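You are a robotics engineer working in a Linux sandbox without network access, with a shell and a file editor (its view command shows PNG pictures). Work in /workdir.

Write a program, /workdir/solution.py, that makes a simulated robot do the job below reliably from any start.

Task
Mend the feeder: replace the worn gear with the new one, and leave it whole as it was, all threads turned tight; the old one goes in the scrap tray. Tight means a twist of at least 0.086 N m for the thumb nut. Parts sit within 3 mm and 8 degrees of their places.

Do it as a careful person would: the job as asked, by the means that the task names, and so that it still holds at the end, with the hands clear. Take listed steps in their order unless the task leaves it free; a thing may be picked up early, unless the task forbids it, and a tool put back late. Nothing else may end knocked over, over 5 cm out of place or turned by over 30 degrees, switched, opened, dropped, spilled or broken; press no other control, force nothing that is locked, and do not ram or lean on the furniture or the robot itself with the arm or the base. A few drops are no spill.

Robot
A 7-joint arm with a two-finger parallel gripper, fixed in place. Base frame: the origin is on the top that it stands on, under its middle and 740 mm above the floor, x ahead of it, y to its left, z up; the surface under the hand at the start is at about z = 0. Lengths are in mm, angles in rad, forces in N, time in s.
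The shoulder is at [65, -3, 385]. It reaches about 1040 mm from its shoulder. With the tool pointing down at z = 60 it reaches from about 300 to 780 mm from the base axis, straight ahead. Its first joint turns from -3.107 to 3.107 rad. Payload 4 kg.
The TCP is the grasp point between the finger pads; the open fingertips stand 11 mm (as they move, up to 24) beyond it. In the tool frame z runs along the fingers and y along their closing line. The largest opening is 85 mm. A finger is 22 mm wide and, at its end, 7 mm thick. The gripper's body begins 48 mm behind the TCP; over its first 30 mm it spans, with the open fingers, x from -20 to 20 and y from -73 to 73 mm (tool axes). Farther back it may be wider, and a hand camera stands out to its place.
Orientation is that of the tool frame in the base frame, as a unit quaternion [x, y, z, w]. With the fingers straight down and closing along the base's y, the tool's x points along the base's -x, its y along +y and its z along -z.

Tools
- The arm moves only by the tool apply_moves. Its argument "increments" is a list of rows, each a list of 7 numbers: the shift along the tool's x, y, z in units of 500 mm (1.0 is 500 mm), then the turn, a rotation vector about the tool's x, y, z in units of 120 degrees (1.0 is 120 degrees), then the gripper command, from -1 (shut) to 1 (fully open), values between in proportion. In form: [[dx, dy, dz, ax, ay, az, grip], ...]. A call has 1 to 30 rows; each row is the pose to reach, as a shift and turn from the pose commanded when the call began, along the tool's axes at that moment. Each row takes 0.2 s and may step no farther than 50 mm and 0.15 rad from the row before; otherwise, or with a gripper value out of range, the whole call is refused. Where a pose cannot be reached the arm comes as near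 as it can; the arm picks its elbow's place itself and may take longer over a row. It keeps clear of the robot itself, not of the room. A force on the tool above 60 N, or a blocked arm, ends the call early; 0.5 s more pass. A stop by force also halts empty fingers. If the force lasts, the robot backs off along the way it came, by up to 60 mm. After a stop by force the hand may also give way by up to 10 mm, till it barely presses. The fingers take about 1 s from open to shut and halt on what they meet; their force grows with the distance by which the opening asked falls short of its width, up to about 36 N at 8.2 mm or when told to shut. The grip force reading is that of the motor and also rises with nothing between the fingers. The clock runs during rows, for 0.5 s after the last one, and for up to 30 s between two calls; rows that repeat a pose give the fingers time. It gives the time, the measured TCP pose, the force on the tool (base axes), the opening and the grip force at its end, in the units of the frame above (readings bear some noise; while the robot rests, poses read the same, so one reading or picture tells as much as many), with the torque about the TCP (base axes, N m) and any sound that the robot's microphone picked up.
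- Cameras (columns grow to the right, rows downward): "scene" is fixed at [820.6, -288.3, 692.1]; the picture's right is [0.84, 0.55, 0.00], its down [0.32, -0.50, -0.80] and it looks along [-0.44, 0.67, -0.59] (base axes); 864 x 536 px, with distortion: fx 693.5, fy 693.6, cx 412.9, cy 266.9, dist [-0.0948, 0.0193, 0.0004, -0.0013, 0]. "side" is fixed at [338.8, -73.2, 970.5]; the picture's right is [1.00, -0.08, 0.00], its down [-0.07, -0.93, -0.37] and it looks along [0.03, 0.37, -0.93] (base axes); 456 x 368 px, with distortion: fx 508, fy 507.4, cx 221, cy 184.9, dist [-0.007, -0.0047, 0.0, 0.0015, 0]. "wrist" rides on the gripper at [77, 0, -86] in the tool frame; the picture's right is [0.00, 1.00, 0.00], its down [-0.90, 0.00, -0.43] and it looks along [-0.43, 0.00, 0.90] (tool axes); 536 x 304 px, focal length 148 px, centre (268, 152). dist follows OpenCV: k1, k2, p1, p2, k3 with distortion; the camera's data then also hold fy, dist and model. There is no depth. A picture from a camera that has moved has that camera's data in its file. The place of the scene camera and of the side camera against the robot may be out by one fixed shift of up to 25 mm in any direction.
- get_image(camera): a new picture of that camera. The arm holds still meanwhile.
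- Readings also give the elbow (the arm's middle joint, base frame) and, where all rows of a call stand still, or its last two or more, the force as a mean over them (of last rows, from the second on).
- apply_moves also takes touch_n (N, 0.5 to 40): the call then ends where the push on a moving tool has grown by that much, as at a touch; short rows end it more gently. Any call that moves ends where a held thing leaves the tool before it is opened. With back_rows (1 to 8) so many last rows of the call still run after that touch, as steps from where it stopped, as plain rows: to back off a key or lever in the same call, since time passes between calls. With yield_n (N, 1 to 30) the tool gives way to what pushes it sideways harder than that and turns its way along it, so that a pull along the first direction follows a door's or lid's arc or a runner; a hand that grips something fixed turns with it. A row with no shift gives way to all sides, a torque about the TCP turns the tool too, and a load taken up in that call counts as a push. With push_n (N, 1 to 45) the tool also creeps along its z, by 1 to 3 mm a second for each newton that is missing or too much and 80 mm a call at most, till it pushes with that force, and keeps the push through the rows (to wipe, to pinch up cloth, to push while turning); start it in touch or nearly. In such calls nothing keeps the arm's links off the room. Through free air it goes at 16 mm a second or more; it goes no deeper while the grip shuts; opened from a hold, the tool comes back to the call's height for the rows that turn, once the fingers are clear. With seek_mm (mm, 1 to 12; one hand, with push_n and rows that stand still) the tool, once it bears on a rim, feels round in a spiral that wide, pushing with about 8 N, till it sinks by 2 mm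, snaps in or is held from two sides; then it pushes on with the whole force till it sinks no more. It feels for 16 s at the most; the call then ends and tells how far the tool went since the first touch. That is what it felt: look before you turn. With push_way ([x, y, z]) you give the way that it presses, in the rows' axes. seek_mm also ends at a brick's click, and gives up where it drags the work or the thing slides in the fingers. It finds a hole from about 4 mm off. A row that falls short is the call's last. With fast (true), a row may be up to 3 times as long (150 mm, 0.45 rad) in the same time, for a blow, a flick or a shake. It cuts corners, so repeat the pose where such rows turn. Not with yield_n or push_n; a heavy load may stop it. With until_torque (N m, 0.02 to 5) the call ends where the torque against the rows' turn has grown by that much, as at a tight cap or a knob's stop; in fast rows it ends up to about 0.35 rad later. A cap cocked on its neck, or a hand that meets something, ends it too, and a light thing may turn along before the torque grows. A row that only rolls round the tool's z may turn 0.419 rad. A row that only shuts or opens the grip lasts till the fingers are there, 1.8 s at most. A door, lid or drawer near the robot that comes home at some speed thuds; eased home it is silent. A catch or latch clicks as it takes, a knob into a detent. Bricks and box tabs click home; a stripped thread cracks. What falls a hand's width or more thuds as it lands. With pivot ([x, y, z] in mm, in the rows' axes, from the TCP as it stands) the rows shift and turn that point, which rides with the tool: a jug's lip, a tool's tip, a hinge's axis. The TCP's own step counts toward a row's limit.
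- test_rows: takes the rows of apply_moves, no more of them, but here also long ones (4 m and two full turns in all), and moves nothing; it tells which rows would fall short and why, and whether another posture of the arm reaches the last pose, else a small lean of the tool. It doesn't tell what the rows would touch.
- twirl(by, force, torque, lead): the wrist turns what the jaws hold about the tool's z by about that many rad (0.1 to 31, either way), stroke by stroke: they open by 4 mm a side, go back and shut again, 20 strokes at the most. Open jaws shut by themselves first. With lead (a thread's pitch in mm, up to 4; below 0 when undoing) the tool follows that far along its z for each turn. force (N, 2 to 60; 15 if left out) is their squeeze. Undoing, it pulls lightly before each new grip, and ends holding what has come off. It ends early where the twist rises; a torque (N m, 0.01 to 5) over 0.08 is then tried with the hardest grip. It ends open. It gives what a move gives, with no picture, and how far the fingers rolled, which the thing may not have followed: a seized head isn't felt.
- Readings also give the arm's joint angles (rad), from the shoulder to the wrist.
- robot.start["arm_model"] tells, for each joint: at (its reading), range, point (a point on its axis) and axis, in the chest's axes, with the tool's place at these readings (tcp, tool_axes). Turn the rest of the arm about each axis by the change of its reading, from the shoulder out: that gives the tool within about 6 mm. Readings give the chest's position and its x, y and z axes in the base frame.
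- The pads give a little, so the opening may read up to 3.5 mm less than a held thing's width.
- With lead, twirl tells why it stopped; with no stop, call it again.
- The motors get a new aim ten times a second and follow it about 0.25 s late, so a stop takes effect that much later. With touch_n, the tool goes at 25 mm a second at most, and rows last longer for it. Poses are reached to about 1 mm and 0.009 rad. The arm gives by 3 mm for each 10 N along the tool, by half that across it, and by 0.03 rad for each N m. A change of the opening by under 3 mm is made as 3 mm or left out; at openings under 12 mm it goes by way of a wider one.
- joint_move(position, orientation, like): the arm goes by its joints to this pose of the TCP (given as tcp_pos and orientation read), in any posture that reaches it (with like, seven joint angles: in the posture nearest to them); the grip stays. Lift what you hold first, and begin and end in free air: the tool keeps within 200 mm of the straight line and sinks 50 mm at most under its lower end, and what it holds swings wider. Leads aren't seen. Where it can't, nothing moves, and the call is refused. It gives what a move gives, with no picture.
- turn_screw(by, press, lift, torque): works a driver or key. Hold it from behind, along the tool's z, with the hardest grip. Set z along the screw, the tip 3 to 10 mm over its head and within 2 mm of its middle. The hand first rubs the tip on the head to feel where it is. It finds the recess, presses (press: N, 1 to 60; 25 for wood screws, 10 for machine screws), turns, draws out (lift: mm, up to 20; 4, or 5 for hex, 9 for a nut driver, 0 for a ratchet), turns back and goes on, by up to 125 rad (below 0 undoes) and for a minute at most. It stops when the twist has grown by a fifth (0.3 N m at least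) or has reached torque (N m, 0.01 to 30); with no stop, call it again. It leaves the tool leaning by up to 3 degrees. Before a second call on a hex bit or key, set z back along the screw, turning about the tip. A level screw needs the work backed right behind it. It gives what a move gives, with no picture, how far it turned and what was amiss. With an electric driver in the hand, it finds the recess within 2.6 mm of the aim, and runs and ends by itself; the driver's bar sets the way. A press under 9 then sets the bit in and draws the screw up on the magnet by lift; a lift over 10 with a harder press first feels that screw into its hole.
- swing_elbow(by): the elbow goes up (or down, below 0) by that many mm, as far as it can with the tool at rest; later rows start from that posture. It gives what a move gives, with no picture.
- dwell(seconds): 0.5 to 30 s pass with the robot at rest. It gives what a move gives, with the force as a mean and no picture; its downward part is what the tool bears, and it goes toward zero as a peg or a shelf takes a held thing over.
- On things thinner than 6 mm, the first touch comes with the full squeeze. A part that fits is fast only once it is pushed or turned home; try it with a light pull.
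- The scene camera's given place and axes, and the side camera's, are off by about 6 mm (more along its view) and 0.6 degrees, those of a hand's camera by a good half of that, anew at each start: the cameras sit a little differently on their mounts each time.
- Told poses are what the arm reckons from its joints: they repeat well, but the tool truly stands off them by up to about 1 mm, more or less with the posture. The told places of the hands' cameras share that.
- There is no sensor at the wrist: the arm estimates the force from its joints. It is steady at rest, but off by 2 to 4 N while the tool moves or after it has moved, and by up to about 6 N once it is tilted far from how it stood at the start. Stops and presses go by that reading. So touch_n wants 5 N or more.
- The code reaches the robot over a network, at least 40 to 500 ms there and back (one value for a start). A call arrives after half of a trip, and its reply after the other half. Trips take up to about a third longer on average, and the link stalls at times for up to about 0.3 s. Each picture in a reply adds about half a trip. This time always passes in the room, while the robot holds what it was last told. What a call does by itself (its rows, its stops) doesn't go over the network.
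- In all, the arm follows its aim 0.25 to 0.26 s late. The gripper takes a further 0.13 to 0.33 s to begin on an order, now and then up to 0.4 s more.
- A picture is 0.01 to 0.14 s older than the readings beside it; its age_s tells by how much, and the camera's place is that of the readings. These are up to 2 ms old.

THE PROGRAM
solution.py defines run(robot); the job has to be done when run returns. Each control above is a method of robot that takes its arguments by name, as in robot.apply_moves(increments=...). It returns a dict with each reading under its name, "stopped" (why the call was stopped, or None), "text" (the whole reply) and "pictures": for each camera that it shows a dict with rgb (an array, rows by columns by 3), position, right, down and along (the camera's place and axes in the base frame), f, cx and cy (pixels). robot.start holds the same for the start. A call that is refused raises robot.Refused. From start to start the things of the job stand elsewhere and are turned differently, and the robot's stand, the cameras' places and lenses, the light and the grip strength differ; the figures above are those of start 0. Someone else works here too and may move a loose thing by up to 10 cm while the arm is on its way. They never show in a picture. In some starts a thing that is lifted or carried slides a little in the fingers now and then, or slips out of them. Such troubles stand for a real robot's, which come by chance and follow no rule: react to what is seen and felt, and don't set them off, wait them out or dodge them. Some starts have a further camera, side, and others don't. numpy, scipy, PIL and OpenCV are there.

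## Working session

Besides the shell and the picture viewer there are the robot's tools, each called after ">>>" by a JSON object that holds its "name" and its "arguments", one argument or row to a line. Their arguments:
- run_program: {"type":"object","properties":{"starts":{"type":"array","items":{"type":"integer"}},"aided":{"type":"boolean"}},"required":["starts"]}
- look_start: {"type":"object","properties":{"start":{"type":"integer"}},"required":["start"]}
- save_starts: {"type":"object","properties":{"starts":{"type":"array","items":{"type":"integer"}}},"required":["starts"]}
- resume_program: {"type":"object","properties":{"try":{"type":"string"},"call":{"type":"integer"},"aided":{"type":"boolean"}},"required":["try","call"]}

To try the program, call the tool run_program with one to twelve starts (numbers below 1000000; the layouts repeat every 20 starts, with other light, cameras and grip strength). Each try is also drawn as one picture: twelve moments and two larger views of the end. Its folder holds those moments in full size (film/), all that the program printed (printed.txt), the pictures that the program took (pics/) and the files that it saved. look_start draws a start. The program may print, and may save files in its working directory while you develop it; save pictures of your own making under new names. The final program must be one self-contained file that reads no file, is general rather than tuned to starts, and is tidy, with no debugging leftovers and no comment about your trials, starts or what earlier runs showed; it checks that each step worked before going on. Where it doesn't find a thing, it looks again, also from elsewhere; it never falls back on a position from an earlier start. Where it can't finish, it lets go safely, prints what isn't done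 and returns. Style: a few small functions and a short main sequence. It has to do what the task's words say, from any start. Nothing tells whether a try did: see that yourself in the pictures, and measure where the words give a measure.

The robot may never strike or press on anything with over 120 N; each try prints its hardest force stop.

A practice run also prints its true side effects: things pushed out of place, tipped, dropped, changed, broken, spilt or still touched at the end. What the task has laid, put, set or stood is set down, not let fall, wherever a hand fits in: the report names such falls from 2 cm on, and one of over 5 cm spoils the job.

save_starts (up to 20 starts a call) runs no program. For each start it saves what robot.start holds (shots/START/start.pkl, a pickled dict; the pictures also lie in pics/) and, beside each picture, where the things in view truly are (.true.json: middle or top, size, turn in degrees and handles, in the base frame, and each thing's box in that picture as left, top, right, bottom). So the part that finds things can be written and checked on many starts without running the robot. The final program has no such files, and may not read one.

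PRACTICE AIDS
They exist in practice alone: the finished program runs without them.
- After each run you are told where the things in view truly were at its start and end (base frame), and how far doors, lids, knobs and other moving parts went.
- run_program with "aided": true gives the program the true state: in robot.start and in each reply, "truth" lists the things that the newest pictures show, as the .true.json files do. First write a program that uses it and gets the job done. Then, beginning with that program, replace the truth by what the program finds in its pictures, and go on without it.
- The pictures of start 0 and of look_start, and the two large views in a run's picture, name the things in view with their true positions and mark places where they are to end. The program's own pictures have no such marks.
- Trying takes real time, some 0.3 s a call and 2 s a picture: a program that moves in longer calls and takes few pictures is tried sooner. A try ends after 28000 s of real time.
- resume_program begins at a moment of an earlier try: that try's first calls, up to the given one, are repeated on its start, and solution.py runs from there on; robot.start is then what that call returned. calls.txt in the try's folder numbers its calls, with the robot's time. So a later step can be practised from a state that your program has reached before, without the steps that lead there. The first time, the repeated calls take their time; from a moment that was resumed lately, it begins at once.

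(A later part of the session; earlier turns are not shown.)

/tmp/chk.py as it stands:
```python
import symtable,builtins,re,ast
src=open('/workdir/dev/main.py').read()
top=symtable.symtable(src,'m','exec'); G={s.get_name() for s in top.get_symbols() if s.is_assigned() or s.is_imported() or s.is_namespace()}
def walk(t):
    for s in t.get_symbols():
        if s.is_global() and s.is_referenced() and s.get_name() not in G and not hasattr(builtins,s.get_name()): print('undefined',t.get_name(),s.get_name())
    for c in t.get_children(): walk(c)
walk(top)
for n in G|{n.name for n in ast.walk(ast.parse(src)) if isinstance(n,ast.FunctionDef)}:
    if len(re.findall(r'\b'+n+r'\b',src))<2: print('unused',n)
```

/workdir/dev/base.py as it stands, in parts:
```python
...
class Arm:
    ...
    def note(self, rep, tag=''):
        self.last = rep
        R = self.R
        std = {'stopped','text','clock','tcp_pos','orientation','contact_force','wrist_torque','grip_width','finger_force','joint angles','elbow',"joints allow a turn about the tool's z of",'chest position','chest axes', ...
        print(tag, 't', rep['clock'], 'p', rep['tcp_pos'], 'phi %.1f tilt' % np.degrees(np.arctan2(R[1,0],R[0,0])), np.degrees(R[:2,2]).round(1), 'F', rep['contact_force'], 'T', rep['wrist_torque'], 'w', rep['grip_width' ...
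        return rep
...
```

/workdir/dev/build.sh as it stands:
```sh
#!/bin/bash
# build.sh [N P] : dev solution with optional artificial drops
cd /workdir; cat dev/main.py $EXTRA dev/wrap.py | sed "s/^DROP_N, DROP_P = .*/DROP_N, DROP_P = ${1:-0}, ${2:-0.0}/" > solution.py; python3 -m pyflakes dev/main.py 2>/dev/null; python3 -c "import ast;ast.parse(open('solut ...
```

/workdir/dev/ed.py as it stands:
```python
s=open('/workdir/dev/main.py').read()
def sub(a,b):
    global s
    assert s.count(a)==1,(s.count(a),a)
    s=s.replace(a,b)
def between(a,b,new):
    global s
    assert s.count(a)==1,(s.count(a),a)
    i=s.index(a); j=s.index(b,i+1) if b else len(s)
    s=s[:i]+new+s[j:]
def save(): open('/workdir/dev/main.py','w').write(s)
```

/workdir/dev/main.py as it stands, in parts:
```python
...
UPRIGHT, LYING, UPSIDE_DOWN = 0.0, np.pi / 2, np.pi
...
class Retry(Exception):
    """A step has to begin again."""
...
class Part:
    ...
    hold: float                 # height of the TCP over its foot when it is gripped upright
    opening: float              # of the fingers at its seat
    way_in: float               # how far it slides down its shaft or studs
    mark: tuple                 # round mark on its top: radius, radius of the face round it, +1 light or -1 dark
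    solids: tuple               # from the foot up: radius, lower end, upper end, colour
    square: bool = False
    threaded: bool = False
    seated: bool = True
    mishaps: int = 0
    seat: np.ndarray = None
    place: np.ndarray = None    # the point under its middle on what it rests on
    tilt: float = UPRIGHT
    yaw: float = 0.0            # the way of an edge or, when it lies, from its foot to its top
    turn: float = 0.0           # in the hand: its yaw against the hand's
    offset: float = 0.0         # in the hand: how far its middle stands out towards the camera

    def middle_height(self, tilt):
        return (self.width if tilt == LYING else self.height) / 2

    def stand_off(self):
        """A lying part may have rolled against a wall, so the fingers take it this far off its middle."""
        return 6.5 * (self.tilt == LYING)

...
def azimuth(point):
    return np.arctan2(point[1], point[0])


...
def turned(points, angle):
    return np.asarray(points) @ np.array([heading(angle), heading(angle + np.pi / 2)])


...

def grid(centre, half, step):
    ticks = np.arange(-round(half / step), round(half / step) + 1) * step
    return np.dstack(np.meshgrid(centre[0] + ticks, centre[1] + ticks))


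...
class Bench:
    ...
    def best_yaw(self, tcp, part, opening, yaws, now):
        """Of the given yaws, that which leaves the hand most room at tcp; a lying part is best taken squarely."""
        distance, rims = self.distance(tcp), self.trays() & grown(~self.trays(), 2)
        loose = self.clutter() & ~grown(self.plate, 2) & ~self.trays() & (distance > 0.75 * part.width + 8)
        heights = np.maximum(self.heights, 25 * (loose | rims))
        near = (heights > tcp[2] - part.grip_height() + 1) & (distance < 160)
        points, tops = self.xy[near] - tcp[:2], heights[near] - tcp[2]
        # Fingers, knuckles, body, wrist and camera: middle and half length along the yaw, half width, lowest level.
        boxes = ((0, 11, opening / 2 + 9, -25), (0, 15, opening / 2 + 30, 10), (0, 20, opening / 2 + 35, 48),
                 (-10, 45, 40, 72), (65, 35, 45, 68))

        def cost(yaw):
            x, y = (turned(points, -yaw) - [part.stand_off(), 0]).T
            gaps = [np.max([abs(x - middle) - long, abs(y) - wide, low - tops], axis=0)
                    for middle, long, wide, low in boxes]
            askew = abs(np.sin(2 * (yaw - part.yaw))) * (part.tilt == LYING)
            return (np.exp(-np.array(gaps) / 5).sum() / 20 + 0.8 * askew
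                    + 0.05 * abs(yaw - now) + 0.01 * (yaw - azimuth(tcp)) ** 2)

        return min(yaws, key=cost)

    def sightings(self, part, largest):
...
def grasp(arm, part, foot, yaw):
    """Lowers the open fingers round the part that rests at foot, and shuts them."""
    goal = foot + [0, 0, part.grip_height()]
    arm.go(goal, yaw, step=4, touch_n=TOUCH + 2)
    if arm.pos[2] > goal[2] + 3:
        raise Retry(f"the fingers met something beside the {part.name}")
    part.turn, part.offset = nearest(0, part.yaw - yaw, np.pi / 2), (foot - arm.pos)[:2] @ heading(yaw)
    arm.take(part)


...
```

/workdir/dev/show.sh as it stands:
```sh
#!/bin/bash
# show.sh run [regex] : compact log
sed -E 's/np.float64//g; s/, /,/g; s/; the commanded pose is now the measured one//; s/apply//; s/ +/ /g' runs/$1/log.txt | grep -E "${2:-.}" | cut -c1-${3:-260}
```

```bash
cd /workdir/dev && cat > /tmp/e.py <<'EOF'
from ed import *
between('''        # Fingers, knuckles, body''','''        return min(yaws, key=cost)''','''
        def cost(yaw):
            x, y = (turned(points, -yaw) - [part.stand_off(), 0]).T
            crowding = sum(weight * np.exp(np.min([long - abs(x - middle), wide - abs(y), tops - low], 0) / 5).sum()
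                           for middle, long, wide, low, weight in hand_boxes(opening))
            askew = abs(np.sin(2 * (yaw - part.yaw))) * (part.tilt == LYING)
            barred = any(abs(yaw - tried) < 0.15 for tried in part.barred)
            return crowding + askew + 100 * barred + 0.05 * abs(yaw - now) + 0.01 * (yaw - azimuth(tcp)) ** 2

''')
sub('''def grid(centre, half, step):''','''def hand_boxes(opening):
    """Fingers, knuckles, body, wrist, camera: middle and half length along the yaw, half width, lowest level, weight."""
    return ((0, 11, opening / 2 + 9, -25, 0.25), (0, 15, opening / 2 + 30, 10, 0.05),
            (0, 20, opening / 2 + 35, 48, 0.05), (-10, 45, 40, 72, 0.05), (65, 35, 45, 68, 0.05))


def grid(centre, half, step):'''.replace('"""Fingers, knuckles, body, wrist, camera: middle and half length along the yaw, half width, lowest level, weight."""','"""Fingers, knuckles, body, wrist, camera: middle and half length along the yaw, half width, floor, weight."""'))
sub('''    mishaps: int = 0
''','''    mishaps: int = 0
    barred: tuple = ()          # the hand's yaws at which the fingers did not get down round it
''')
sub('''    if arm.pos[2] > goal[2] + 3:
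        raise Retry(f"the fingers met something beside the {part.name}")
''','''    if arm.pos[2] > goal[2] + 3:
        part.barred += (yaw,)
        raise Retry(f"the fingers met something beside the {part.name}")
    part.barred = ()
''')
save()
EOF
PYTHONPATH=. python3 /tmp/e.py; python3 /tmp/chk.py; awk 'length>120{print NR": "$0}' main.py; grep -n "def best_yaw" -A22 main.py; cd ..; python3 dev/t31.py 2>&1 | grep "^[0-9.]* \[(0,"
cat > dev/x11.py <<'EOF'


_see_pose = see_pose
def see_pose(view, bench, part, foot):
    r = _see_pose(view, bench, part, foot)
    note('see', part.name, foot, r and (r[0], round(r[1] * 57.3), round(r[2] * 57.3)))
    return r
EOF
EXTRA=dev/x11.py dev/build.sh 4 0.09
```

```text
unused run
442:    def best_yaw(self, tcp, part, opening, yaws, now):
443-        """Of the given yaws, that which leaves the hand most room at tcp; a lying part is best taken squarely."""
444-        distance, rims = self.distance(tcp), self.trays() & grown(~self.trays(), 2)
445-        loose = self.clutter() & ~grown(self.plate, 2) & ~self.trays() & (distance > 0.75 * part.width + 8)
446-        heights = np.maximum(self.heights, 25 * (loose | rims))
447-        near = (heights > tcp[2] - part.grip_height() + 1) & (distance < 160)
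448-        points, tops = self.xy[near] - tcp[:2], heights[near] - tcp[2]
449-
450-        def cost(yaw):
451-            x, y = (turned(points, -yaw) - [part.stand_off(), 0]).T
452-            crowding = sum(weight * np.exp(np.min([long - abs(x - middle), wide - abs(y), tops - low], 0) / 5).sum()
453-                           for middle, long, wide, low, weight in hand_boxes(opening))
454-            askew = abs(np.sin(2 * (yaw - part.yaw))) * (part.tilt == LYING)
455-            barred = any(abs(yaw - tried) < 0.15 for tried in part.barred)
456-            return crowding + askew + 100 * barred + 0.05 * abs(yaw - now) + 0.01 * (yaw - azimuth(tcp)) ** 2
457-
458-        return min(yaws, key=cost)
459-
460-    def sightings(self, part, largest):
461-        """Middles of free-standing patches with the part's colours and about its size."""
462-        shades, area = tints(self.colours), max(part.width, part.height) ** 2 / self.STEP ** 2
463-        mask = part.solids[0][3](*shades) | part.solids[-1][3](*shades)
464-        mask &= (self.radius > 34) & ~self.walls & ~grown(self.taken(part), 1.5)
68.5 [(0, -15), (20, -10), (40, -20), (60, -15), (80, -10), (100, -20), (120, -15), (140, -10), (160, -20)]
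72 [(0, -15), (20, -10), (40, -20), (60, -15), (80, -10), (100, -20), (120, -15), (140, -10), (160, -20)]
76 [(0, -15), (20, -10), (40, -20), (60, -15), (80, -10), (100, -5), (120, -15), (140, -10), (160, -20)]
```

>>> {"name": "run_program", "arguments": {
  "starts": [20,21,23,27,28,30,32,35,37,38],
  "aided": true
}}

```text
start 20: the program ran to its end; ended at 1392 s after 361 calls; force stops 0; side effects: none; picture: runs/037_start20/film.png
truly, at the start (base frame, mm): new gear middle [573.0, 242.0, 8.0], turned 66.0 degrees; cooling fan middle [460.0, 300.0, 81.0], turned 0.0 degrees; thumb nut middle [476.0, 315.0, 98.0], turned 0.0 degrees; thumb nut middle [445.0, 284.0, 98.0], turned 0.0 degrees; scrap tray top [625.0, 380.0, 4.0], turned 165.0 degrees; leaflet middle [252.0, 514.0, 133.0], turned -6.0 degrees; scrap tray middle [625.0, 380.0, 13.0], turned 165.0 degrees
truly, at the end (base frame, mm): new gear middle [460.0, 300.0, 59.0], turned 134.0 degrees; cooling fan middle [461.0, 300.0, 80.0], turned 0.0 degrees; thumb nut middle [476.0, 315.0, 98.0], turned -163.0 degrees; thumb nut middle [445.0, 284.0, 98.0], turned 120.0 degrees; worn gear middle [625.0, 379.0, 12.0], turned 75.0 degrees; scrap tray top [625.0, 380.0, 4.0], turned 165.0 degrees; scrap tray middle [625.0, 380.0, 13.0], turned 165.0 degrees; leaflet middle [252.0, 514.0, 133.0], turned -6.0 degrees
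Again: the second nut is not in the fingers.
Again: the second nut is not in the fingers.
Again: the new gear is not in the fingers.
Again: the new gear is not in the fingers.
Again: the new gear was not found.
The feeder is mended.

start 21: the program ran to its end; ended at 1144 s after 239 calls; force stops 0; side effects: none; picture: runs/037_start21/film.png
truly, at the start (base frame, mm): new gear middle [428.0, 386.0, 8.0], turned 64.0 degrees; cooling fan middle [410.0, 300.0, 81.0], turned 0.0 degrees; thumb nut middle [426.0, 315.0, 98.0], turned 0.0 degrees; thumb nut middle [395.0, 284.0, 98.0], turned 0.0 degrees; worn gear middle [410.0, 300.0, 59.0], turned 0.0 degrees; scrap tray top [522.0, 399.0, 4.0], turned -162.0 degrees; scrap tray middle [522.0, 399.0, 13.0], turned -162.0 degrees
truly, at the end (base frame, mm): new gear middle [410.0, 300.0, 59.0], turned 2.0 degrees; cooling fan middle [409.0, 300.0, 80.0], turned 0.0 degrees; thumb nut middle [426.0, 315.0, 98.0], turned -110.0 degrees; thumb nut middle [395.0, 284.0, 98.0], turned 98.0 degrees; worn gear middle [523.0, 400.0, 12.0], turned -75.0 degrees; scrap tray top [522.0, 399.0, 4.0], turned -162.0 degrees; scrap tray middle [522.0, 399.0, 13.0], turned -162.0 degrees; leaflet middle [310.0, 579.0, 133.0], turned 0.0 degrees
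Again: the second nut is not in the fingers.
Again: the fan is not in the fingers.
The feeder is mended.

start 23: the program ran to its end; ended at 1142 s after 242 calls; force stops 0; side effects: none; picture: runs/037_start23/film.png
truly, at the start (base frame, mm): new gear middle [161.0, 439.0, 8.0], turned -26.0 degrees; cooling fan middle [148.0, 573.0, 81.0], turned 45.0 degrees; thumb nut middle [148.0, 595.0, 98.0], turned 45.0 degrees; thumb nut middle [148.0, 551.0, 98.0], turned 45.0 degrees; scrap tray top [319.0, 610.0, 4.0], turned -71.0 degrees; scrap tray middle [319.0, 610.0, 13.0], turned -71.0 degrees
truly, at the end (base frame, mm): new gear middle [149.0, 573.0, 59.0], turned 0.0 degrees; cooling fan middle [148.0, 573.0, 80.0], turned 45.0 degrees; thumb nut middle [148.0, 595.0, 98.0], turned -120.0 degrees; thumb nut middle [148.0, 551.0, 98.0], turned -114.0 degrees; worn gear middle [320.0, 611.0, 12.0], turned 15.0 degrees; scrap tray top [320.0, 610.0, 4.0], turned -71.0 degrees; scrap tray middle [320.0, 610.0, 13.0], turned -71.0 degrees; leaflet middle [-137.0, 580.0, 133.0], turned 31.0 degrees
Again: the fan is not in the fingers.
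The feeder is mended.

start 27: the program ran to its end; ended at 1680 s after 408 calls; force stops 0; side effects: none; picture: runs/037_start27/film.png
truly, at the start (base frame, mm): new gear middle [603.0, 181.0, 8.0], turned -64.0 degrees; cooling fan middle [510.0, 250.0, 81.0], turned 0.0 degrees; thumb nut middle [526.0, 265.0, 98.0], turned 0.0 degrees; thumb nut middle [495.0, 234.0, 98.0], turned 0.0 degrees; scrap tray top [662.0, 346.0, 4.0], turned 82.0 degrees
truly, at the end (base frame, mm): new gear middle [510.0, 250.0, 59.0], turned -36.0 degrees; cooling fan middle [510.0, 250.0, 80.0], turned 0.0 degrees; thumb nut middle [526.0, 265.0, 98.0], turned 59.0 degrees; thumb nut middle [495.0, 234.0, 98.0], turned 73.0 degrees; worn gear middle [663.0, 346.0, 12.0], turned 0.0 degrees; scrap tray top [662.0, 346.0, 4.0], turned 82.0 degrees; scrap tray middle [662.0, 346.0, 13.0], turned 82.0 degrees; leaflet middle [339.0, 475.0, 133.0], turned 7.0 degrees
Again: the first nut is not in the fingers.
Again: the first nut is not in the fingers.
Again: the second nut is not in the fingers.
Again: the second nut is not in the fingers.
Again: the second nut is not in the fingers.
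The feeder is mended.

start 28: the program ran to its end; ended at 3327 s after 333 calls; force stops 0; side effects: none; picture: runs/037_start28/film.png
truly, at the start (base frame, mm): new gear middle [639.0, -305.0, 8.0], turned 89.0 degrees; cooling fan middle [573.0, -148.0, 81.0], turned -45.0 degrees; thumb nut middle [595.0, -148.0, 98.0], turned -45.0 degrees; thumb nut middle [551.0, -148.0, 98.0], turned -45.0 degrees; scrap tray top [735.0, -190.0, 4.0], turned 123.0 degrees; leaflet middle [583.0, 123.0, 133.0], turned -42.0 degrees
truly, at the end (base frame, mm): new gear middle [573.0, -149.0, 59.0], turned 3.0 degrees; cooling fan middle [573.0, -149.0, 81.0], turned -45.0 degrees; thumb nut middle [595.0, -148.0, 98.0], turned -165.0 degrees; thumb nut middle [530.0, -131.0, 15.0], turned -103.0 degrees; worn gear middle [725.0, -189.0, 12.0], turned 30.0 degrees; scrap tray top [735.0, -190.0, 4.0], turned 123.0 degrees; scrap tray middle [735.0, -190.0, 13.0], turned 123.0 degrees; leaflet middle [583.0, 123.0, 133.0], turned -42.0 degrees
Again: the first nut is not in the fingers.
Again: the first nut has moved.
Again: the second nut is not in the fingers.
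Again: the second nut does not come off.
Again: the second nut does not come off.
Again: the second nut does not come off.
Again: the second nut is not in the fingers.
Again: the second nut does not come off.
Again: the second nut does not come off.
Again: the second nut does not come off.
Stopped: too many mishaps with the second nut. Not done: mount the second nut, tighten the first nut, tighten the second nut

start 30: the program ran to its end; ended at 1261 s after 387 calls; force stops 0; side effects: none; picture: runs/037_start30/film.png
truly, at the start (base frame, mm): new gear middle [349.0, -127.0, 8.0], turned -37.0 degrees; cooling fan middle [431.0, -7.0, 81.0], turned -45.0 degrees; thumb nut middle [453.0, -7.0, 98.0], turned -45.0 degrees; thumb nut middle [409.0, -7.0, 98.0], turned -45.0 degrees; scrap tray top [640.0, -67.0, 4.0], turned -45.0 degrees; leaflet middle [482.0, 231.0, 133.0], turned -37.0 degrees; scrap tray middle [640.0, -67.0, 13.0], turned -45.0 degrees
truly, at the end (base frame, mm): 
Again: the fan is not in the fingers.
Again: the new gear is not in the fingers.
Again: the first nut is not in the fingers.
Again: the second nut has moved.
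Again: the second nut is not in the fingers.
Again: the second nut is not in the fingers.
Again: the second nut is not in the fingers.
Again: the second nut is not in the fingers.
Again: the second nut is not in the fingers.
Again: the second nut is not in the fingers.
Again: the second nut is not in the fingers.
Stopped: too many mishaps with the second nut. Not done: mount the second nut, tighten the first nut, tighten the second nut

start 32: the program ran to its end; ended at 1694 s after 409 calls; force stops 0; side effects: none; picture: runs/037_start32/film.png
truly, at the start (base frame, mm): new gear middle [573.0, -263.0, 8.0], turned -4.0 degrees; cooling fan middle [502.0, -78.0, 81.0], turned -45.0 degrees; thumb nut middle [524.0, -78.0, 98.0], turned -45.0 degrees; thumb nut middle [480.0, -78.0, 98.0], turned -45.0 degrees; scrap tray top [711.0, -138.0, 4.0], turned -45.0 degrees
truly, at the end (base frame, mm): new gear middle [502.0, -78.0, 59.0], turned -90.0 degrees; cooling fan middle [502.0, -78.0, 80.0], turned -44.0 degrees; thumb nut middle [524.0, -78.0, 98.0], turned -146.0 degrees; thumb nut middle [480.0, -78.0, 98.0], turned -29.0 degrees; worn gear middle [710.0, -138.0, 12.0], turned 45.0 degrees; scrap tray top [711.0, -138.0, 4.0], turned -45.0 degrees; leaflet middle [570.0, 151.0, 133.0], turned -29.0 degrees; scrap tray middle [711.0, -138.0, 13.0], turned -45.0 degrees
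Again: the first nut is not in the fingers.
Again: the second nut is not in the fingers.
Again: the fan is not in the fingers.
Again: the fan is not in the fingers.
Again: the second nut is not in the fingers.
Again: the second nut is not in the fingers.
Again: the second nut does not come off.
Again: the second nut is not in the fingers.
The feeder is mended.

start 35: the program ran to its end; ended at 1292 s after 335 calls; force stops 0; side effects: none; picture: runs/037_start35/film.png
truly, at the start (base frame, mm): new gear middle [492.0, 353.0, 8.0], turned 31.0 degrees; cooling fan middle [460.0, 250.0, 81.0], turned 0.0 degrees; thumb nut middle [476.0, 265.0, 98.0], turned 0.0 degrees; thumb nut middle [445.0, 234.0, 98.0], turned 0.0 degrees; worn gear middle [460.0, 250.0, 59.0], turned 0.0 degrees; scrap tray top [650.0, 355.0, 4.0], turned 0.0 degrees; leaflet middle [342.0, 511.0, 133.0], turned -4.0 degrees; scrap tray middle [650.0, 355.0, 13.0], turned 0.0 degrees
truly, at the end (base frame, mm): new gear middle [460.0, 250.0, 59.0], turned 77.0 degrees; cooling fan middle [460.0, 250.0, 80.0], turned 1.0 degrees; thumb nut middle [476.0, 265.0, 98.0], turned 121.0 degrees; thumb nut middle [445.0, 234.0, 98.0], turned 162.0 degrees; worn gear middle [651.0, 355.0, 12.0], turned 90.0 degrees; scrap tray top [651.0, 355.0, 4.0], turned 0.0 degrees; leaflet middle [342.0, 511.0, 133.0], turned -4.0 degrees; scrap tray middle [651.0, 355.0, 13.0], turned 0.0 degrees
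Again: the fan is not in the fingers.
Again: the fan is not in the fingers.
Again: the first nut is not in the fingers.
Again: the first nut is not in the fingers.
Again: the first nut is not in the fingers.
The feeder is mended.

start 37: the program ran to its end; ended at 1293 s after 331 calls; force stops 0; side effects: none; picture: runs/037_start37/film.png
truly, at the start (base frame, mm): new gear middle [450.0, 170.0, 8.0], turned 135.0 degrees; cooling fan middle [360.0, 200.0, 81.0], turned 0.0 degrees; thumb nut middle [376.0, 215.0, 98.0], turned 0.0 degrees; thumb nut middle [345.0, 184.0, 98.0], turned 0.0 degrees; scrap tray top [550.0, 305.0, 4.0], turned 0.0 degrees; leaflet middle [244.0, 395.0, 133.0], turned 10.0 degrees; scrap tray middle [550.0, 305.0, 13.0], turned 0.0 degrees
truly, at the end (base frame, mm): new gear middle [360.0, 200.0, 59.0], turned 165.0 degrees; cooling fan middle [360.0, 200.0, 81.0], turned 0.0 degrees; thumb nut middle [252.0, -86.0, 9.0], turned 49.0 degrees; thumb nut middle [469.0, 55.0, 9.0], turned 2.0 degrees; worn gear middle [551.0, 305.0, 12.0], turned 90.0 degrees; scrap tray top [550.0, 305.0, 4.0], turned 0.0 degrees
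Again: the first nut is not in the fingers.
Again: the second nut is not in the fingers.
Again: the second nut is not in the fingers.
Again: the fan is not in the fingers.
Again: the first nut is not in the fingers.
Again: the arm falls short.
Again: the arm falls short.
Again: the arm falls short.
Again: the arm falls short.
Again: the arm falls short.
Again: the arm falls short.
Again: the arm falls short.
Stopped: too many mishaps with the first nut. Not done: mount the first nut, mount the second nut, tighten the first nut, tighten the second nut

start 38: the program ran to its end; ended at 1191 s after 236 calls; force stops 0; side effects: none; picture: runs/037_start38/film.png
truly, at the start (base frame, mm): new gear middle [291.0, 343.0, 8.0], turned -121.0 degrees; cooling fan middle [460.0, 300.0, 81.0], turned 0.0 degrees; thumb nut middle [476.0, 315.0, 98.0], turned 0.0 degrees; thumb nut middle [445.0, 284.0, 98.0], turned 0.0 degrees; scrap tray top [441.0, 194.0, 4.0], turned 174.0 degrees; scrap tray middle [441.0, 194.0, 13.0], turned 174.0 degrees
truly, at the end (base frame, mm): new gear middle [460.0, 300.0, 59.0], turned -135.0 degrees; cooling fan middle [461.0, 300.0, 80.0], turned 0.0 degrees; thumb nut middle [476.0, 315.0, 98.0], turned 171.0 degrees; thumb nut middle [445.0, 284.0, 98.0], turned -57.0 degrees; worn gear middle [441.0, 194.0, 12.0], turned -90.0 degrees; scrap tray top [441.0, 194.0, 4.0], turned 174.0 degrees; scrap tray middle [441.0, 194.0, 13.0], turned 174.0 degrees; leaflet middle [360.0, 503.0, 133.0], turned -1.0 degrees
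Again: the new gear is not in the fingers.
Again: the fan has moved.
The feeder is mended.
```

```bash
cd /workdir; dev/show.sh 037_start28 'DROP|see |take<|twirl|on_seat|fit_on<mount.*STOP|press<' 215 | awk '/DROP/{n++} n>=1' | tail -52 | head -40
```

```text
216 1 take<grasp<pick_up t924 p[465.2,-86.6,28.6] y-90.2 tl[0. 0.2] F[0.4,0.2,-0.8] Tz0.16 w17.6/28 j3 0.2 j7 -0.8 
 # DROP row 7 of 11 travel<fit_on<mount
227 v039 look_down<look_closely<on_seat ('new',573,-149,59,3,0) ('cool',573,-149,81,-45,0) ('thum',595,-148,98,-165,0) ('thum',530,-131,15,-103,0) ('scra',735,-190,13,123,0)
231 twirl0 twirl<unscrew<take_off t1019 p[551.0,-148.5,120.6] y-175.2 tl[0.3 0.1] F[0.7,0.5,0.2] Tz0.12 w10.4/0 j3 -0.8 j7 2.9 {'by': -31,'lead': -0.7} {'fingers rolled': -16.057,'strokes': 6} 
232 twirl0 twirl<unscrew<take_off t1057 p[550.5,-148.7,120.5] y18.2 tl[ 0.6 -0.1] F[1.4,0.5,-1.0] Tz0.13 w10.4/0 j3 -0.1 j7 0.5 {'by': -31,'lead': -0.7} {'fingers rolled': -3.142,'strokes': 4} STOP it turns too hard
233 twirl0 twirl<unscrew<take_off t1131 p[550.4,-148.6,122.1] y-171.6 tl[0.7 0.3] F[2.4,1.2,-2.2] Tz0.1 w10.4/0 j3 -0.8 j7 2.9 {'by': -31,'lead': -0.7} {'fingers rolled': -15.533,'strokes': 6} 
234 twirl0 twirl<unscrew<take_off t1178 p[550.8,-147.7,122.0] y79.5 tl[1.1 0.1] F[1.0,-0.8,-1.4] Tz0.12 w10.4/0 j3 -0.4 j7 1.3 {'by': -31,'lead': -0.7} {'fingers rolled': -4.712,'strokes': 4} STOP it turns too hard,
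235 twirl0 twirl<unscrew<take_off t1212 p[551.0,-148.3,122.4] y24.4 tl[ 1.2 -0.1] F[0.9,0.1,-1.5] Tz0.09 w10.4/0 j3 -0.1 j7 0.6 {'by': -31,'lead': -0.7} {'fingers rolled': -1.92,'strokes': 4} STOP it turns too hard,
236 twirl0 twirl<unscrew<take_off t1276 p[551.3,-148.2,122.4] y-161.7 tl[ 1.4 -0.2] F[0.7,-0.4,-1.1] Tz0.07 w10.4/0 j3 -0.9 j7 3.0 {'by': -31,'lead': -0.7} {'fingers rolled': -12.217,'strokes': 6} 
243 v040 look_down<look_closely<on_seat ('new',573,-149,59,3,0) ('cool',573,-149,81,-45,0) ('thum',595,-148,98,-165,0) ('thum',530,-131,15,-103,0) ('scra',735,-190,13,123,0)
247 twirl0 twirl<unscrew<take_off t1370 p[551.8,-148.5,120.9] y-175.1 tl[-0.1 0.2] F[2.2,-0.6,-1.2] Tz0.17 w10.4/0 j3 -0.8 j7 2.9 {'by': -31,'lead': -0.7} {'fingers rolled': -16.057,'strokes': 6} 
248 twirl0 twirl<unscrew<take_off t1438 p[550.1,-148.7,121.5] y-175.0 tl[-0.4 0.3] F[0.6,0.9,-0.2] Tz0.07 w10.4/0 j3 -0.8 j7 2.9 {'by': -31,'lead': -0.7} {'fingers rolled': -12.566,'strokes': 5} 
249 twirl0 twirl<unscrew<take_off t1482 p[551.7,-147.8,122.1] y45.6 tl[-0.6 0.1] F[2.2,-0.5,-0.6] Tz0.22 w10.4/0 j3 -0.2 j7 0.9 {'by': -31,'lead': -0.7} {'fingers rolled': -3.368,'strokes': 4} STOP it turns too hard
250 twirl0 twirl<unscrew<take_off t1516 p[551.3,-148.3,122.0] y53.2 tl[-0.5 0.3] F[0.8,-0.9,0.0] Tz0.02 w10.4/0 j3 -0.3 j7 1.0 {'by': -31,'lead': -0.7} {'fingers rolled': -2.653,'strokes': 4} STOP it turns too hard,
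251 twirl0 twirl<unscrew<take_off t1568 p[551.4,-148.2,122.2] y43.3 tl[-0.5 0.4] F[1.9,0.5,-1.6] Tz0.06 w10.4/0 j3 -0.2 j7 0.9 {'by': -31,'lead': -0.7} {'fingers rolled': -6.528,'strokes': 5} STOP it turns too hard,
252 twirl0 twirl<unscrew<take_off t1603 p[551.2,-148.6,121.6] y1.9 tl[-0.6 0.3] F[2.0,0.2,0.0] Tz0.0 w10.4/0 j3 -0.0 j7 0.3 {'by': -31,'lead': -0.7} {'fingers rolled': -3.107,'strokes': 4} STOP it turns too hard,or 
258 v041 look_down<look_closely<on_seat ('new',573,-149,59,3,0) ('cool',573,-149,81,-45,0) ('thum',595,-148,98,-165,0) ('thum',530,-131,15,-103,0) ('scra',735,-190,13,123,0)
262 twirl0 twirl<unscrew<take_off t1683 p[552.7,-148.4,119.7] y-175.2 tl[0.1 0. ] F[2.0,0.1,-1.2] Tz0.14 w10.4/0 j3 -0.8 j7 2.9 {'by': -31,'lead': -0.7} {'fingers rolled': -12.933,'strokes': 6} 
263 twirl0 twirl<unscrew<take_off t1750 p[549.9,-148.6,121.1] y-175.9 tl[0.2 0.2] F[0.7,0.7,-0.7] Tz0.19 w10.4/0 j3 -0.8 j7 2.8 {'by': -31,'lead': -0.7} {'fingers rolled': -12.566,'strokes': 5} 
264 twirl0 twirl<unscrew<take_off t1790 p[550.6,-148.7,121.7] y42.3 tl[0.4 0. ] F[1.6,0.5,-0.4] Tz0.14 w10.4/0 j3 -0.2 j7 0.8 {'by': -31,'lead': -0.7} {'fingers rolled': -3.56,'strokes': 4} STOP it turns too hard,or
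265 twirl0 twirl<unscrew<take_off t1819 p[550.6,-148.5,122.2] y17.5 tl[ 0.5 -0.4] F[2.6,0.1,-1.0] Tz0.07 w10.4/0 j3 -0.1 j7 0.5 {'by': -31,'lead': -0.7} {'fingers rolled': -2.443,'strokes': 4} STOP it turns too hard
266 twirl0 twirl<unscrew<take_off t1902 p[551.3,-148.1,121.9] y38.3 tl[0.7 0.7] F[1.2,-0.4,0.2] Tz0.18 w10.4/0 j3 -1.1 j7 0.2 {'by': -31,'lead': -0.7} {'fingers rolled': -5.62,'strokes': 8} STOP it turns too hard,or
267 twirl0 twirl<unscrew<take_off t1970 p[550.1,-149.1,121.1] y46.2 tl[0.5 0.5] F[2.6,-0.9,-0.1] Tz0.06 w10.4/0 j3 -0.5 j7 0.7 {'by': -31,'lead': -0.7} {'fingers rolled': -9.128,'strokes': 6} STOP it turns too hard,
273 v042 look_down<look_closely<on_seat ('new',573,-149,59,3,0) ('cool',573,-149,81,-45,0) ('thum',595,-148,98,-165,0) ('thum',530,-131,15,-103,0) ('scra',735,-190,13,123,0)
277 twirl0 twirl<unscrew<take_off t2029 p[550.7,-148.4,119.3] y43.6 tl[-0.3 -0.7] F[2.2,0.6,-0.8] Tz-0.03 w10.4/0 j3 -0.3 j7 0.7 {'by': -31,'lead': -0.7} {'fingers rolled': -7.051,'strokes': 5} STOP it turns too har
278 twirl0 twirl<unscrew<take_off t2102 p[550.7,-148.3,121.4] y-176.4 tl[ 0.6 -0.9] F[1.8,0.2,-1.9] Tz0.17 w10.4/0 j3 -0.8 j7 2.8 {'by': -31,'lead': -0.7} {'fingers rolled': -15.01,'strokes': 6} 
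279 twirl0 twirl<unscrew<take_off t2184 p[550.9,-147.8,122.2] y69.0 tl[ 0.3 -0.6] F[1.9,-0.4,-0.5] Tz-0.04 w10.4/0 j3 -0.3 j7 1.2 {'by': -31,'lead': -0.7} {'fingers rolled': -11.519,'strokes': 6} 
280 twirl0 twirl<unscrew<take_off t2243 p[550.8,-147.8,122.1] y38.3 tl[ 0.9 -0.8] F[1.1,0.2,-0.5] Tz0.12 w10.4/0 j3 -0.3 j7 0.6 {'by': -31,'lead': -0.7} {'fingers rolled': -5.253,'strokes': 7} STOP it turns too hard
281 twirl0 twirl<unscrew<take_off t2272 p[550.9,-147.9,123.2] y23.4 tl[ 1.2 -0.9] F[1.1,0.1,-1.5] Tz0.08 w9.6/0 j3 -0.2 j7 0.5 {'by': -31,'lead': -0.7} {'fingers rolled': -2.618,'strokes': 4} STOP it turns too hard,
282 twirl0 twirl<unscrew<take_off t2294 p[548.9,-148.5,126.7] y-169.7 tl[ 1.6 -0.8] F[2.3,0.2,-2.2] Tz0.04 w0.0/22 j3 -0.9 j7 2.9 {'by': -31,'lead': -0.7} {'fingers rolled': -2.81,'strokes': 3} STOP the grip shut on
283 1 take<unscrew<take_off t2296 p[548.8,-148.5,126.7] y-169.7 tl[ 1.6 -0.8] F[2.3,0.1,-2.3] Tz0.03 w0.0/23 j3 -0.9 j7 2.9 
290 v043 look_down<look_closely<on_seat ('new',573,-149,59,3,0) ('cool',573,-149,81,-45,0) ('thum',595,-148,98,-165,0) ('thum',530,-131,15,-103,0) ('scra',735,-190,13,123,0)
294 twirl0 twirl<unscrew<take_off t2389 p[550.3,-148.7,121.6] y-175.1 tl[-0.2 0.3] F[2.9,0.0,-1.0] Tz0.23 w10.4/0 j3 -0.8 j7 2.9 {'by': -31,'lead': -0.7} {'fingers rolled': -16.057,'strokes': 6} 
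295 twirl0 twirl<unscrew<take_off t2451 p[552.6,-149.4,123.6] y81.6 tl[0. 0.5] F[2.4,-0.1,-0.3] Tz0.14 w10.0/0 j3 -0.4 j7 1.4 {'by': -31,'lead': -0.7} {'fingers rolled': -8.378,'strokes': 5} 
296 twirl0 twirl<unscrew<take_off t2493 p[551.1,-148.4,122.0] y48.2 tl[0.5 0.2] F[1.0,-0.8,-0.9] Tz0.01 w8.5/0 j3 -0.2 j7 0.9 {'by': -31,'lead': -0.7} {'fingers rolled': -2.182,'strokes': 5} STOP it turns too hard,o
297 twirl0 twirl<unscrew<take_off t2522 p[550.9,-148.6,122.1] y23.7 tl[-0.1 -0.2] F[1.2,0.5,-1.6] Tz0.15 w10.4/0 j3 -0.1 j7 0.6 {'by': -31,'lead': -0.7} {'fingers rolled': -2.443,'strokes': 4} STOP it turns too hard
298 twirl0 twirl<unscrew<take_off t2575 p[551.0,-148.5,121.7] y-50.9 tl[ 0.1 -0.2] F[1.7,-0.5,-1.3] Tz-0.02 w10.4/0 j3 -0.7 j7 -1.2 {'by': -31,'lead': -0.7} {'fingers rolled': -4.224,'strokes': 6} STOP it turns too 
299 twirl0 twirl<unscrew<take_off t2607 p[551.3,-148.1,121.7] y24.5 tl[ 0.5 -0.2] F[1.9,-0.4,-1.1] Tz0.22 w10.4/0 j3 -0.6 j7 0.2 {'by': -31,'lead': -0.7} {'fingers rolled': -4.189,'strokes': 4} STOP it turns too har
305 v044 look_down<look_closely<on_seat ('new',573,-149,59,3,0) ('cool',573,-149,81,-45,0) ('thum',595,-148,98,-165,0) ('thum',530,-131,15,-103,0) ('scra',735,-190,13,123,0)
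309 twirl0 twirl<unscrew<take_off t2693 p[550.9,-148.5,120.4] y-175.5 tl[0.1 0.3] F[2.5,-0.4,-1.4] Tz0.04 w10.4/0 j3 -0.9 j7 2.8 {'by': -31,'lead': -0.7} {'fingers rolled': -16.057,'strokes': 6} 
```

```bash
cd /workdir && dev/show.sh 037_start30 'DROP|see |take<|grasp<pick|press_top.*STOP|close_in<fetch<mount \(|tumble.*STOP' 190 | tail -44; echo; dev/show.sh 037_start37 'DROP|see |REFUSED|MORE|travel<close_in' 190 | tail -12
```

```text
 # see fan [ 362.72 -189.02 0. ] (array([ 362.72,-187.52, 0. ]),0,51)
192 7 grasp<pick_up<fetch t723 p[363.6,-188.3,25.3] y-38.9 tl[0.1 0.3] F[0.5,0.4,1.1] Tz-0.04 w56.3/0 j3 -0.0 j7 -0.1 {'touch_n': 8.0} 
193 1 take<grasp<pick_up t726 p[363.1,-188.2,25.6] y-38.9 tl[0.1 0.3] F[0.0,0.4,1.2] Tz-0.06 w40.3/36 j3 -0.0 j7 -0.1 
203 11 press_top<push_home<mount t747 p[432.5,-7.8,114.6] y-45.0 tl[ 0. -0.3] F[0.0,1.0,3.0] Tz0.0 w30.1/0 j3 0.1 j7 -0.7 {'touch_n': 6.0} STOP stopped in row 9: the force on the tool change
 # see first nut [ 407.6 -131.27 0. ] (array([ 407.6 ,-130.77, 0. ]),0,0)
215 7 grasp<pick_up<fetch t761 p[408.6,-131.5,29.0] y-104.8 tl[0.1 0.1] F[0.9,0.9,2.3] Tz0.12 w32.8/0 j3 0.1 j7 -1.0 {'touch_n': 8.0} 
216 1 take<grasp<pick_up t763 p[408.4,-131.1,28.9] y-105.3 tl[0. 0.2] F[1.5,0.5,2.6] Tz0.12 w17.9/37 j3 0.1 j7 -1.0 
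 # DROP row 0 of 3 pick_up<fetch<mount
 # see first nut [ 408.69 -130.99 0. ] (array([ 408.19,-131.49, 0. ]),0,0)
 # see first nut [ 408.07 -130.32 0. ] (array([ 408.07,-131.32, 0. ]),0,0)
235 11 press_top<close_in<fetch t790 p[409.2,-131.0,38.4] y30.2 tl[ 0. -0.1] F[0.4,0.6,3.2] Tz0.01 w12.8/0 j3 -0.0 j7 0.8 {'touch_n': 6.0} STOP stopped in row 10: the force on the tool chang
239 6 grasp<pick_up<fetch t797 p[409.2,-131.8,28.7] y30.2 tl[ 0. -0.1] F[0.1,0.5,3.6] Tz-0.08 w32.8/0 j3 -0.0 j7 0.8 {'touch_n': 8.0} 
240 1 take<grasp<pick_up t798 p[409.0,-131.5,28.9] y30.2 tl[ 0. -0.1] F[0.0,0.1,4.5] Tz-0.06 w17.6/36 j3 -0.0 j7 0.8 
 # see second nut [ 475.44 -150.81 0. ] (array([ 476.44,-152.31, 0. ]),0,0)
 # see second nut [ 523.69 -182.29 0. ] (array([ 523.19,-182.29, 0. ]),0,0)
 # see second nut [ 523.44 -182.52 0. ] (array([ 522.94,-182.02, 0. ]),0,0)
275 11 press_top<close_in<fetch t1021 p[523.4,-182.1,38.3] y44.9 tl[ 0.1 -0.1] F[-0.6,0.7,2.8] Tz0.06 w12.5/0 j3 -0.2 j7 0.9 {'touch_n': 6.0} STOP stopped in row 11: the force on the tool ch
279 6 grasp<pick_up<fetch t1027 p[524.7,-181.9,28.3] y45.0 tl[-0.1 -0.3] F[0.7,0.5,2.9] Tz0.1 w32.3/0 j3 -0.2 j7 0.9 {'touch_n': 8.0} 
280 1 take<grasp<pick_up t1028 p[524.7,-182.0,28.6] y45.0 tl[-0.1 -0.3] F[0.8,0.4,3.0] Tz0.1 w17.6/36 j3 -0.2 j7 0.9 
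 # DROP row 7 of 9 travel<fit_on<mount
 # see second nut [391.44 -16.67 8. ] (array([388.94,-19.17, 8. ]),90,40)
 # see second nut [391.39 -16.44 8. ] (array([389.39,-19.94, 8. ]),90,50)
303 8 grasp<pick_up<fetch t1070 p[384.6,-24.8,34.9] y-130.1 tl[-0.1 -0. ] F[1.5,-0.2,2.6] Tz0.1 w32.8/0 j3 0.6 j7 -0.7 {'touch_n': 8.0} 
304 1 take<grasp<pick_up t1072 p[385.2,-24.4,35.0] y-130.1 tl[-0.1 -0. ] F[0.9,-0.5,1.0] Tz0.06 w0.0/30 j3 0.6 j7 -0.7 
 # see second nut [391.39 -16.44 8. ] (array([388.89,-20.44, 8. ]),90,50)
 # see second nut [391.39 -16.44 8. ] (array([387.89,-18.94, 8. ]),90,50)
319 8 grasp<pick_up<fetch t1107 p[383.7,-24.0,34.7] y-129.8 tl[ 0. -0.1] F[1.5,0.9,1.3] Tz0.09 w32.8/0 j3 0.6 j7 -0.7 {'touch_n': 8.0} 
320 1 take<grasp<pick_up t1109 p[383.8,-24.1,34.6] y-129.8 tl[ 0. -0.1] F[1.2,0.6,1.5] Tz0.08 w0.0/30 j3 0.6 j7 -0.7 
 # see second nut [391.76 -16.43 8. ] (array([387.76,-17.93, 8. ]),90,30)
 # see second nut [391.44 -16.67 8. ] (array([387.94,-18.67, 8. ]),90,40)
335 8 grasp<pick_up<fetch t1144 p[382.8,-22.9,34.4] y-140.1 tl[ 0.1 -0.1] F[-0.1,0.3,2.6] Tz0.01 w32.8/0 j3 0.6 j7 -0.8 {'touch_n': 8.0} 
336 1 take<grasp<pick_up t1146 p[382.7,-22.9,34.4] y-140.2 tl[ 0.3 -0. ] F[0.2,0.3,2.5] Tz0.01 w0.0/30 j3 0.6 j7 -0.8 
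 # see second nut [391.22 -16.09 8. ] (array([387.72,-18.09, 8. ]),90,30)
 # see second nut [391.44 -16.67 8. ] (array([389.94,-20.17, 8. ]),90,40)
351 8 grasp<pick_up<fetch t1181 p[384.3,-23.7,34.6] y-140.4 tl[0. 0.] F[0.4,-0.4,2.9] Tz-0.04 w32.8/0 j3 0.6 j7 -0.9 {'touch_n': 8.0} 
352 1 take<grasp<pick_up t1182 p[384.3,-23.8,34.5] y-140.4 tl[0.1 0. ] F[0.6,-0.4,3.0] Tz-0.04 w0.0/30 j3 0.6 j7 -0.9 
 # see second nut [391.39 -16.44 8. ] (array([388.39,-19.94, 8. ]),90,40)
 # see second nut [391.22 -16.09 8. ] (array([390.72,-21.09, 8. ]),90,50)
367 8 grasp<pick_up<fetch t1218 p[385.7,-25.7,34.2] y-130.1 tl[-0.2 -0.2] F[1.3,0.9,4.0] Tz0.07 w32.8/0 j3 0.4 j7 -0.7 {'touch_n': 8.0} 
368 1 take<grasp<pick_up t1219 p[385.7,-25.6,34.3] y-130.1 tl[-0.1 -0. ] F[1.6,0.8,4.0] Tz0.07 w0.0/30 j3 0.4 j7 -0.7 
 # see second nut [390.62 -16.57 8. ] (array([389.62,-21.07, 8. ]),90,40)
 # see second nut [391.44 -16.67 8. ] (array([388.94,-19.67, 8. ]),90,50)
383 8 grasp<pick_up<fetch t1254 p[384.9,-24.5,34.0] y-129.9 tl[0.1 0. ] F[0.0,-1.0,3.0] Tz0.05 w32.8/0 j3 0.4 j7 -0.7 {'touch_n': 8.0} 
384 1 take<grasp<pick_up t1256 p[385.1,-24.6,34.3] y-129.9 tl[-0.1 -0. ] F[0.8,-0.3,1.0] Tz0.04 w0.0/30 j3 0.4 j7 -0.7 

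 MORE {'out of reach,approached as far as the arm can': 'row 2 (row 2: joint 4 at its end (1 is at the shoulder); short by 7.0 mm and 0.122 rad)'}
 MORE {'out of reach,approached as far as the arm can': 'row 1'}
 MORE {'out of reach,approached as far as the arm can': 'row 1'}
 # see first nut [253.8 -85.7 0. ] (array([252.8,-84.7, 0. ]),90,320)
 # see first nut [252.87 -86.93 0. ] (array([252.37,-85.43, 0. ]),90,320)
325 1 travel<close_in<fetch t1283 p[306.9,-29.4,139.3] y-134.5 tl[ 0.2 -0.1] F[-2.2,-0.5,0.4] Tz-0.22 w32.7/0 j3 -0.3 j7 -2.9 
326 14 travel<close_in<fetch t1286 p[274.0,-66.5,139.6] y-73.7 tl[-0.3 0.2] F[0.2,1.2,1.8] Tz0.04 w32.7/0 j3 -1.5 j7 -2.6 
 MORE {'out of reach,approached as far as the arm can': 'row 10 (row 10: joint 4 at its end (1 is at the shoulder); short by 7.0 mm and 0.122 rad)'}
327 swing0 raise_elbow<travel<close_in t1288 p[273.9,-66.3,139.6] y-73.6 tl[-0.3 0.1] F[1.2,0.0,2.1] Tz-0.09 w32.7/0 j3 -1.2 j7 -2.5 {'by': 300} 
 MORE {'out of reach,approached as far as the arm can': 'row 1'}
328 5 travel<close_in<fetch t1290 p[271.1,-70.3,139.8] y-66.7 tl[-0.4 0.6] F[0.5,0.8,2.3] Tz0.0 w32.7/0 j3 -1.5 j7 -2.5 
 MORE {'out of reach,approached as far as the arm can': 'row 2 (row 2: joint 4 at its end (1 is at the shoulder); short by 7.0 mm and 0.122 rad)'}
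```

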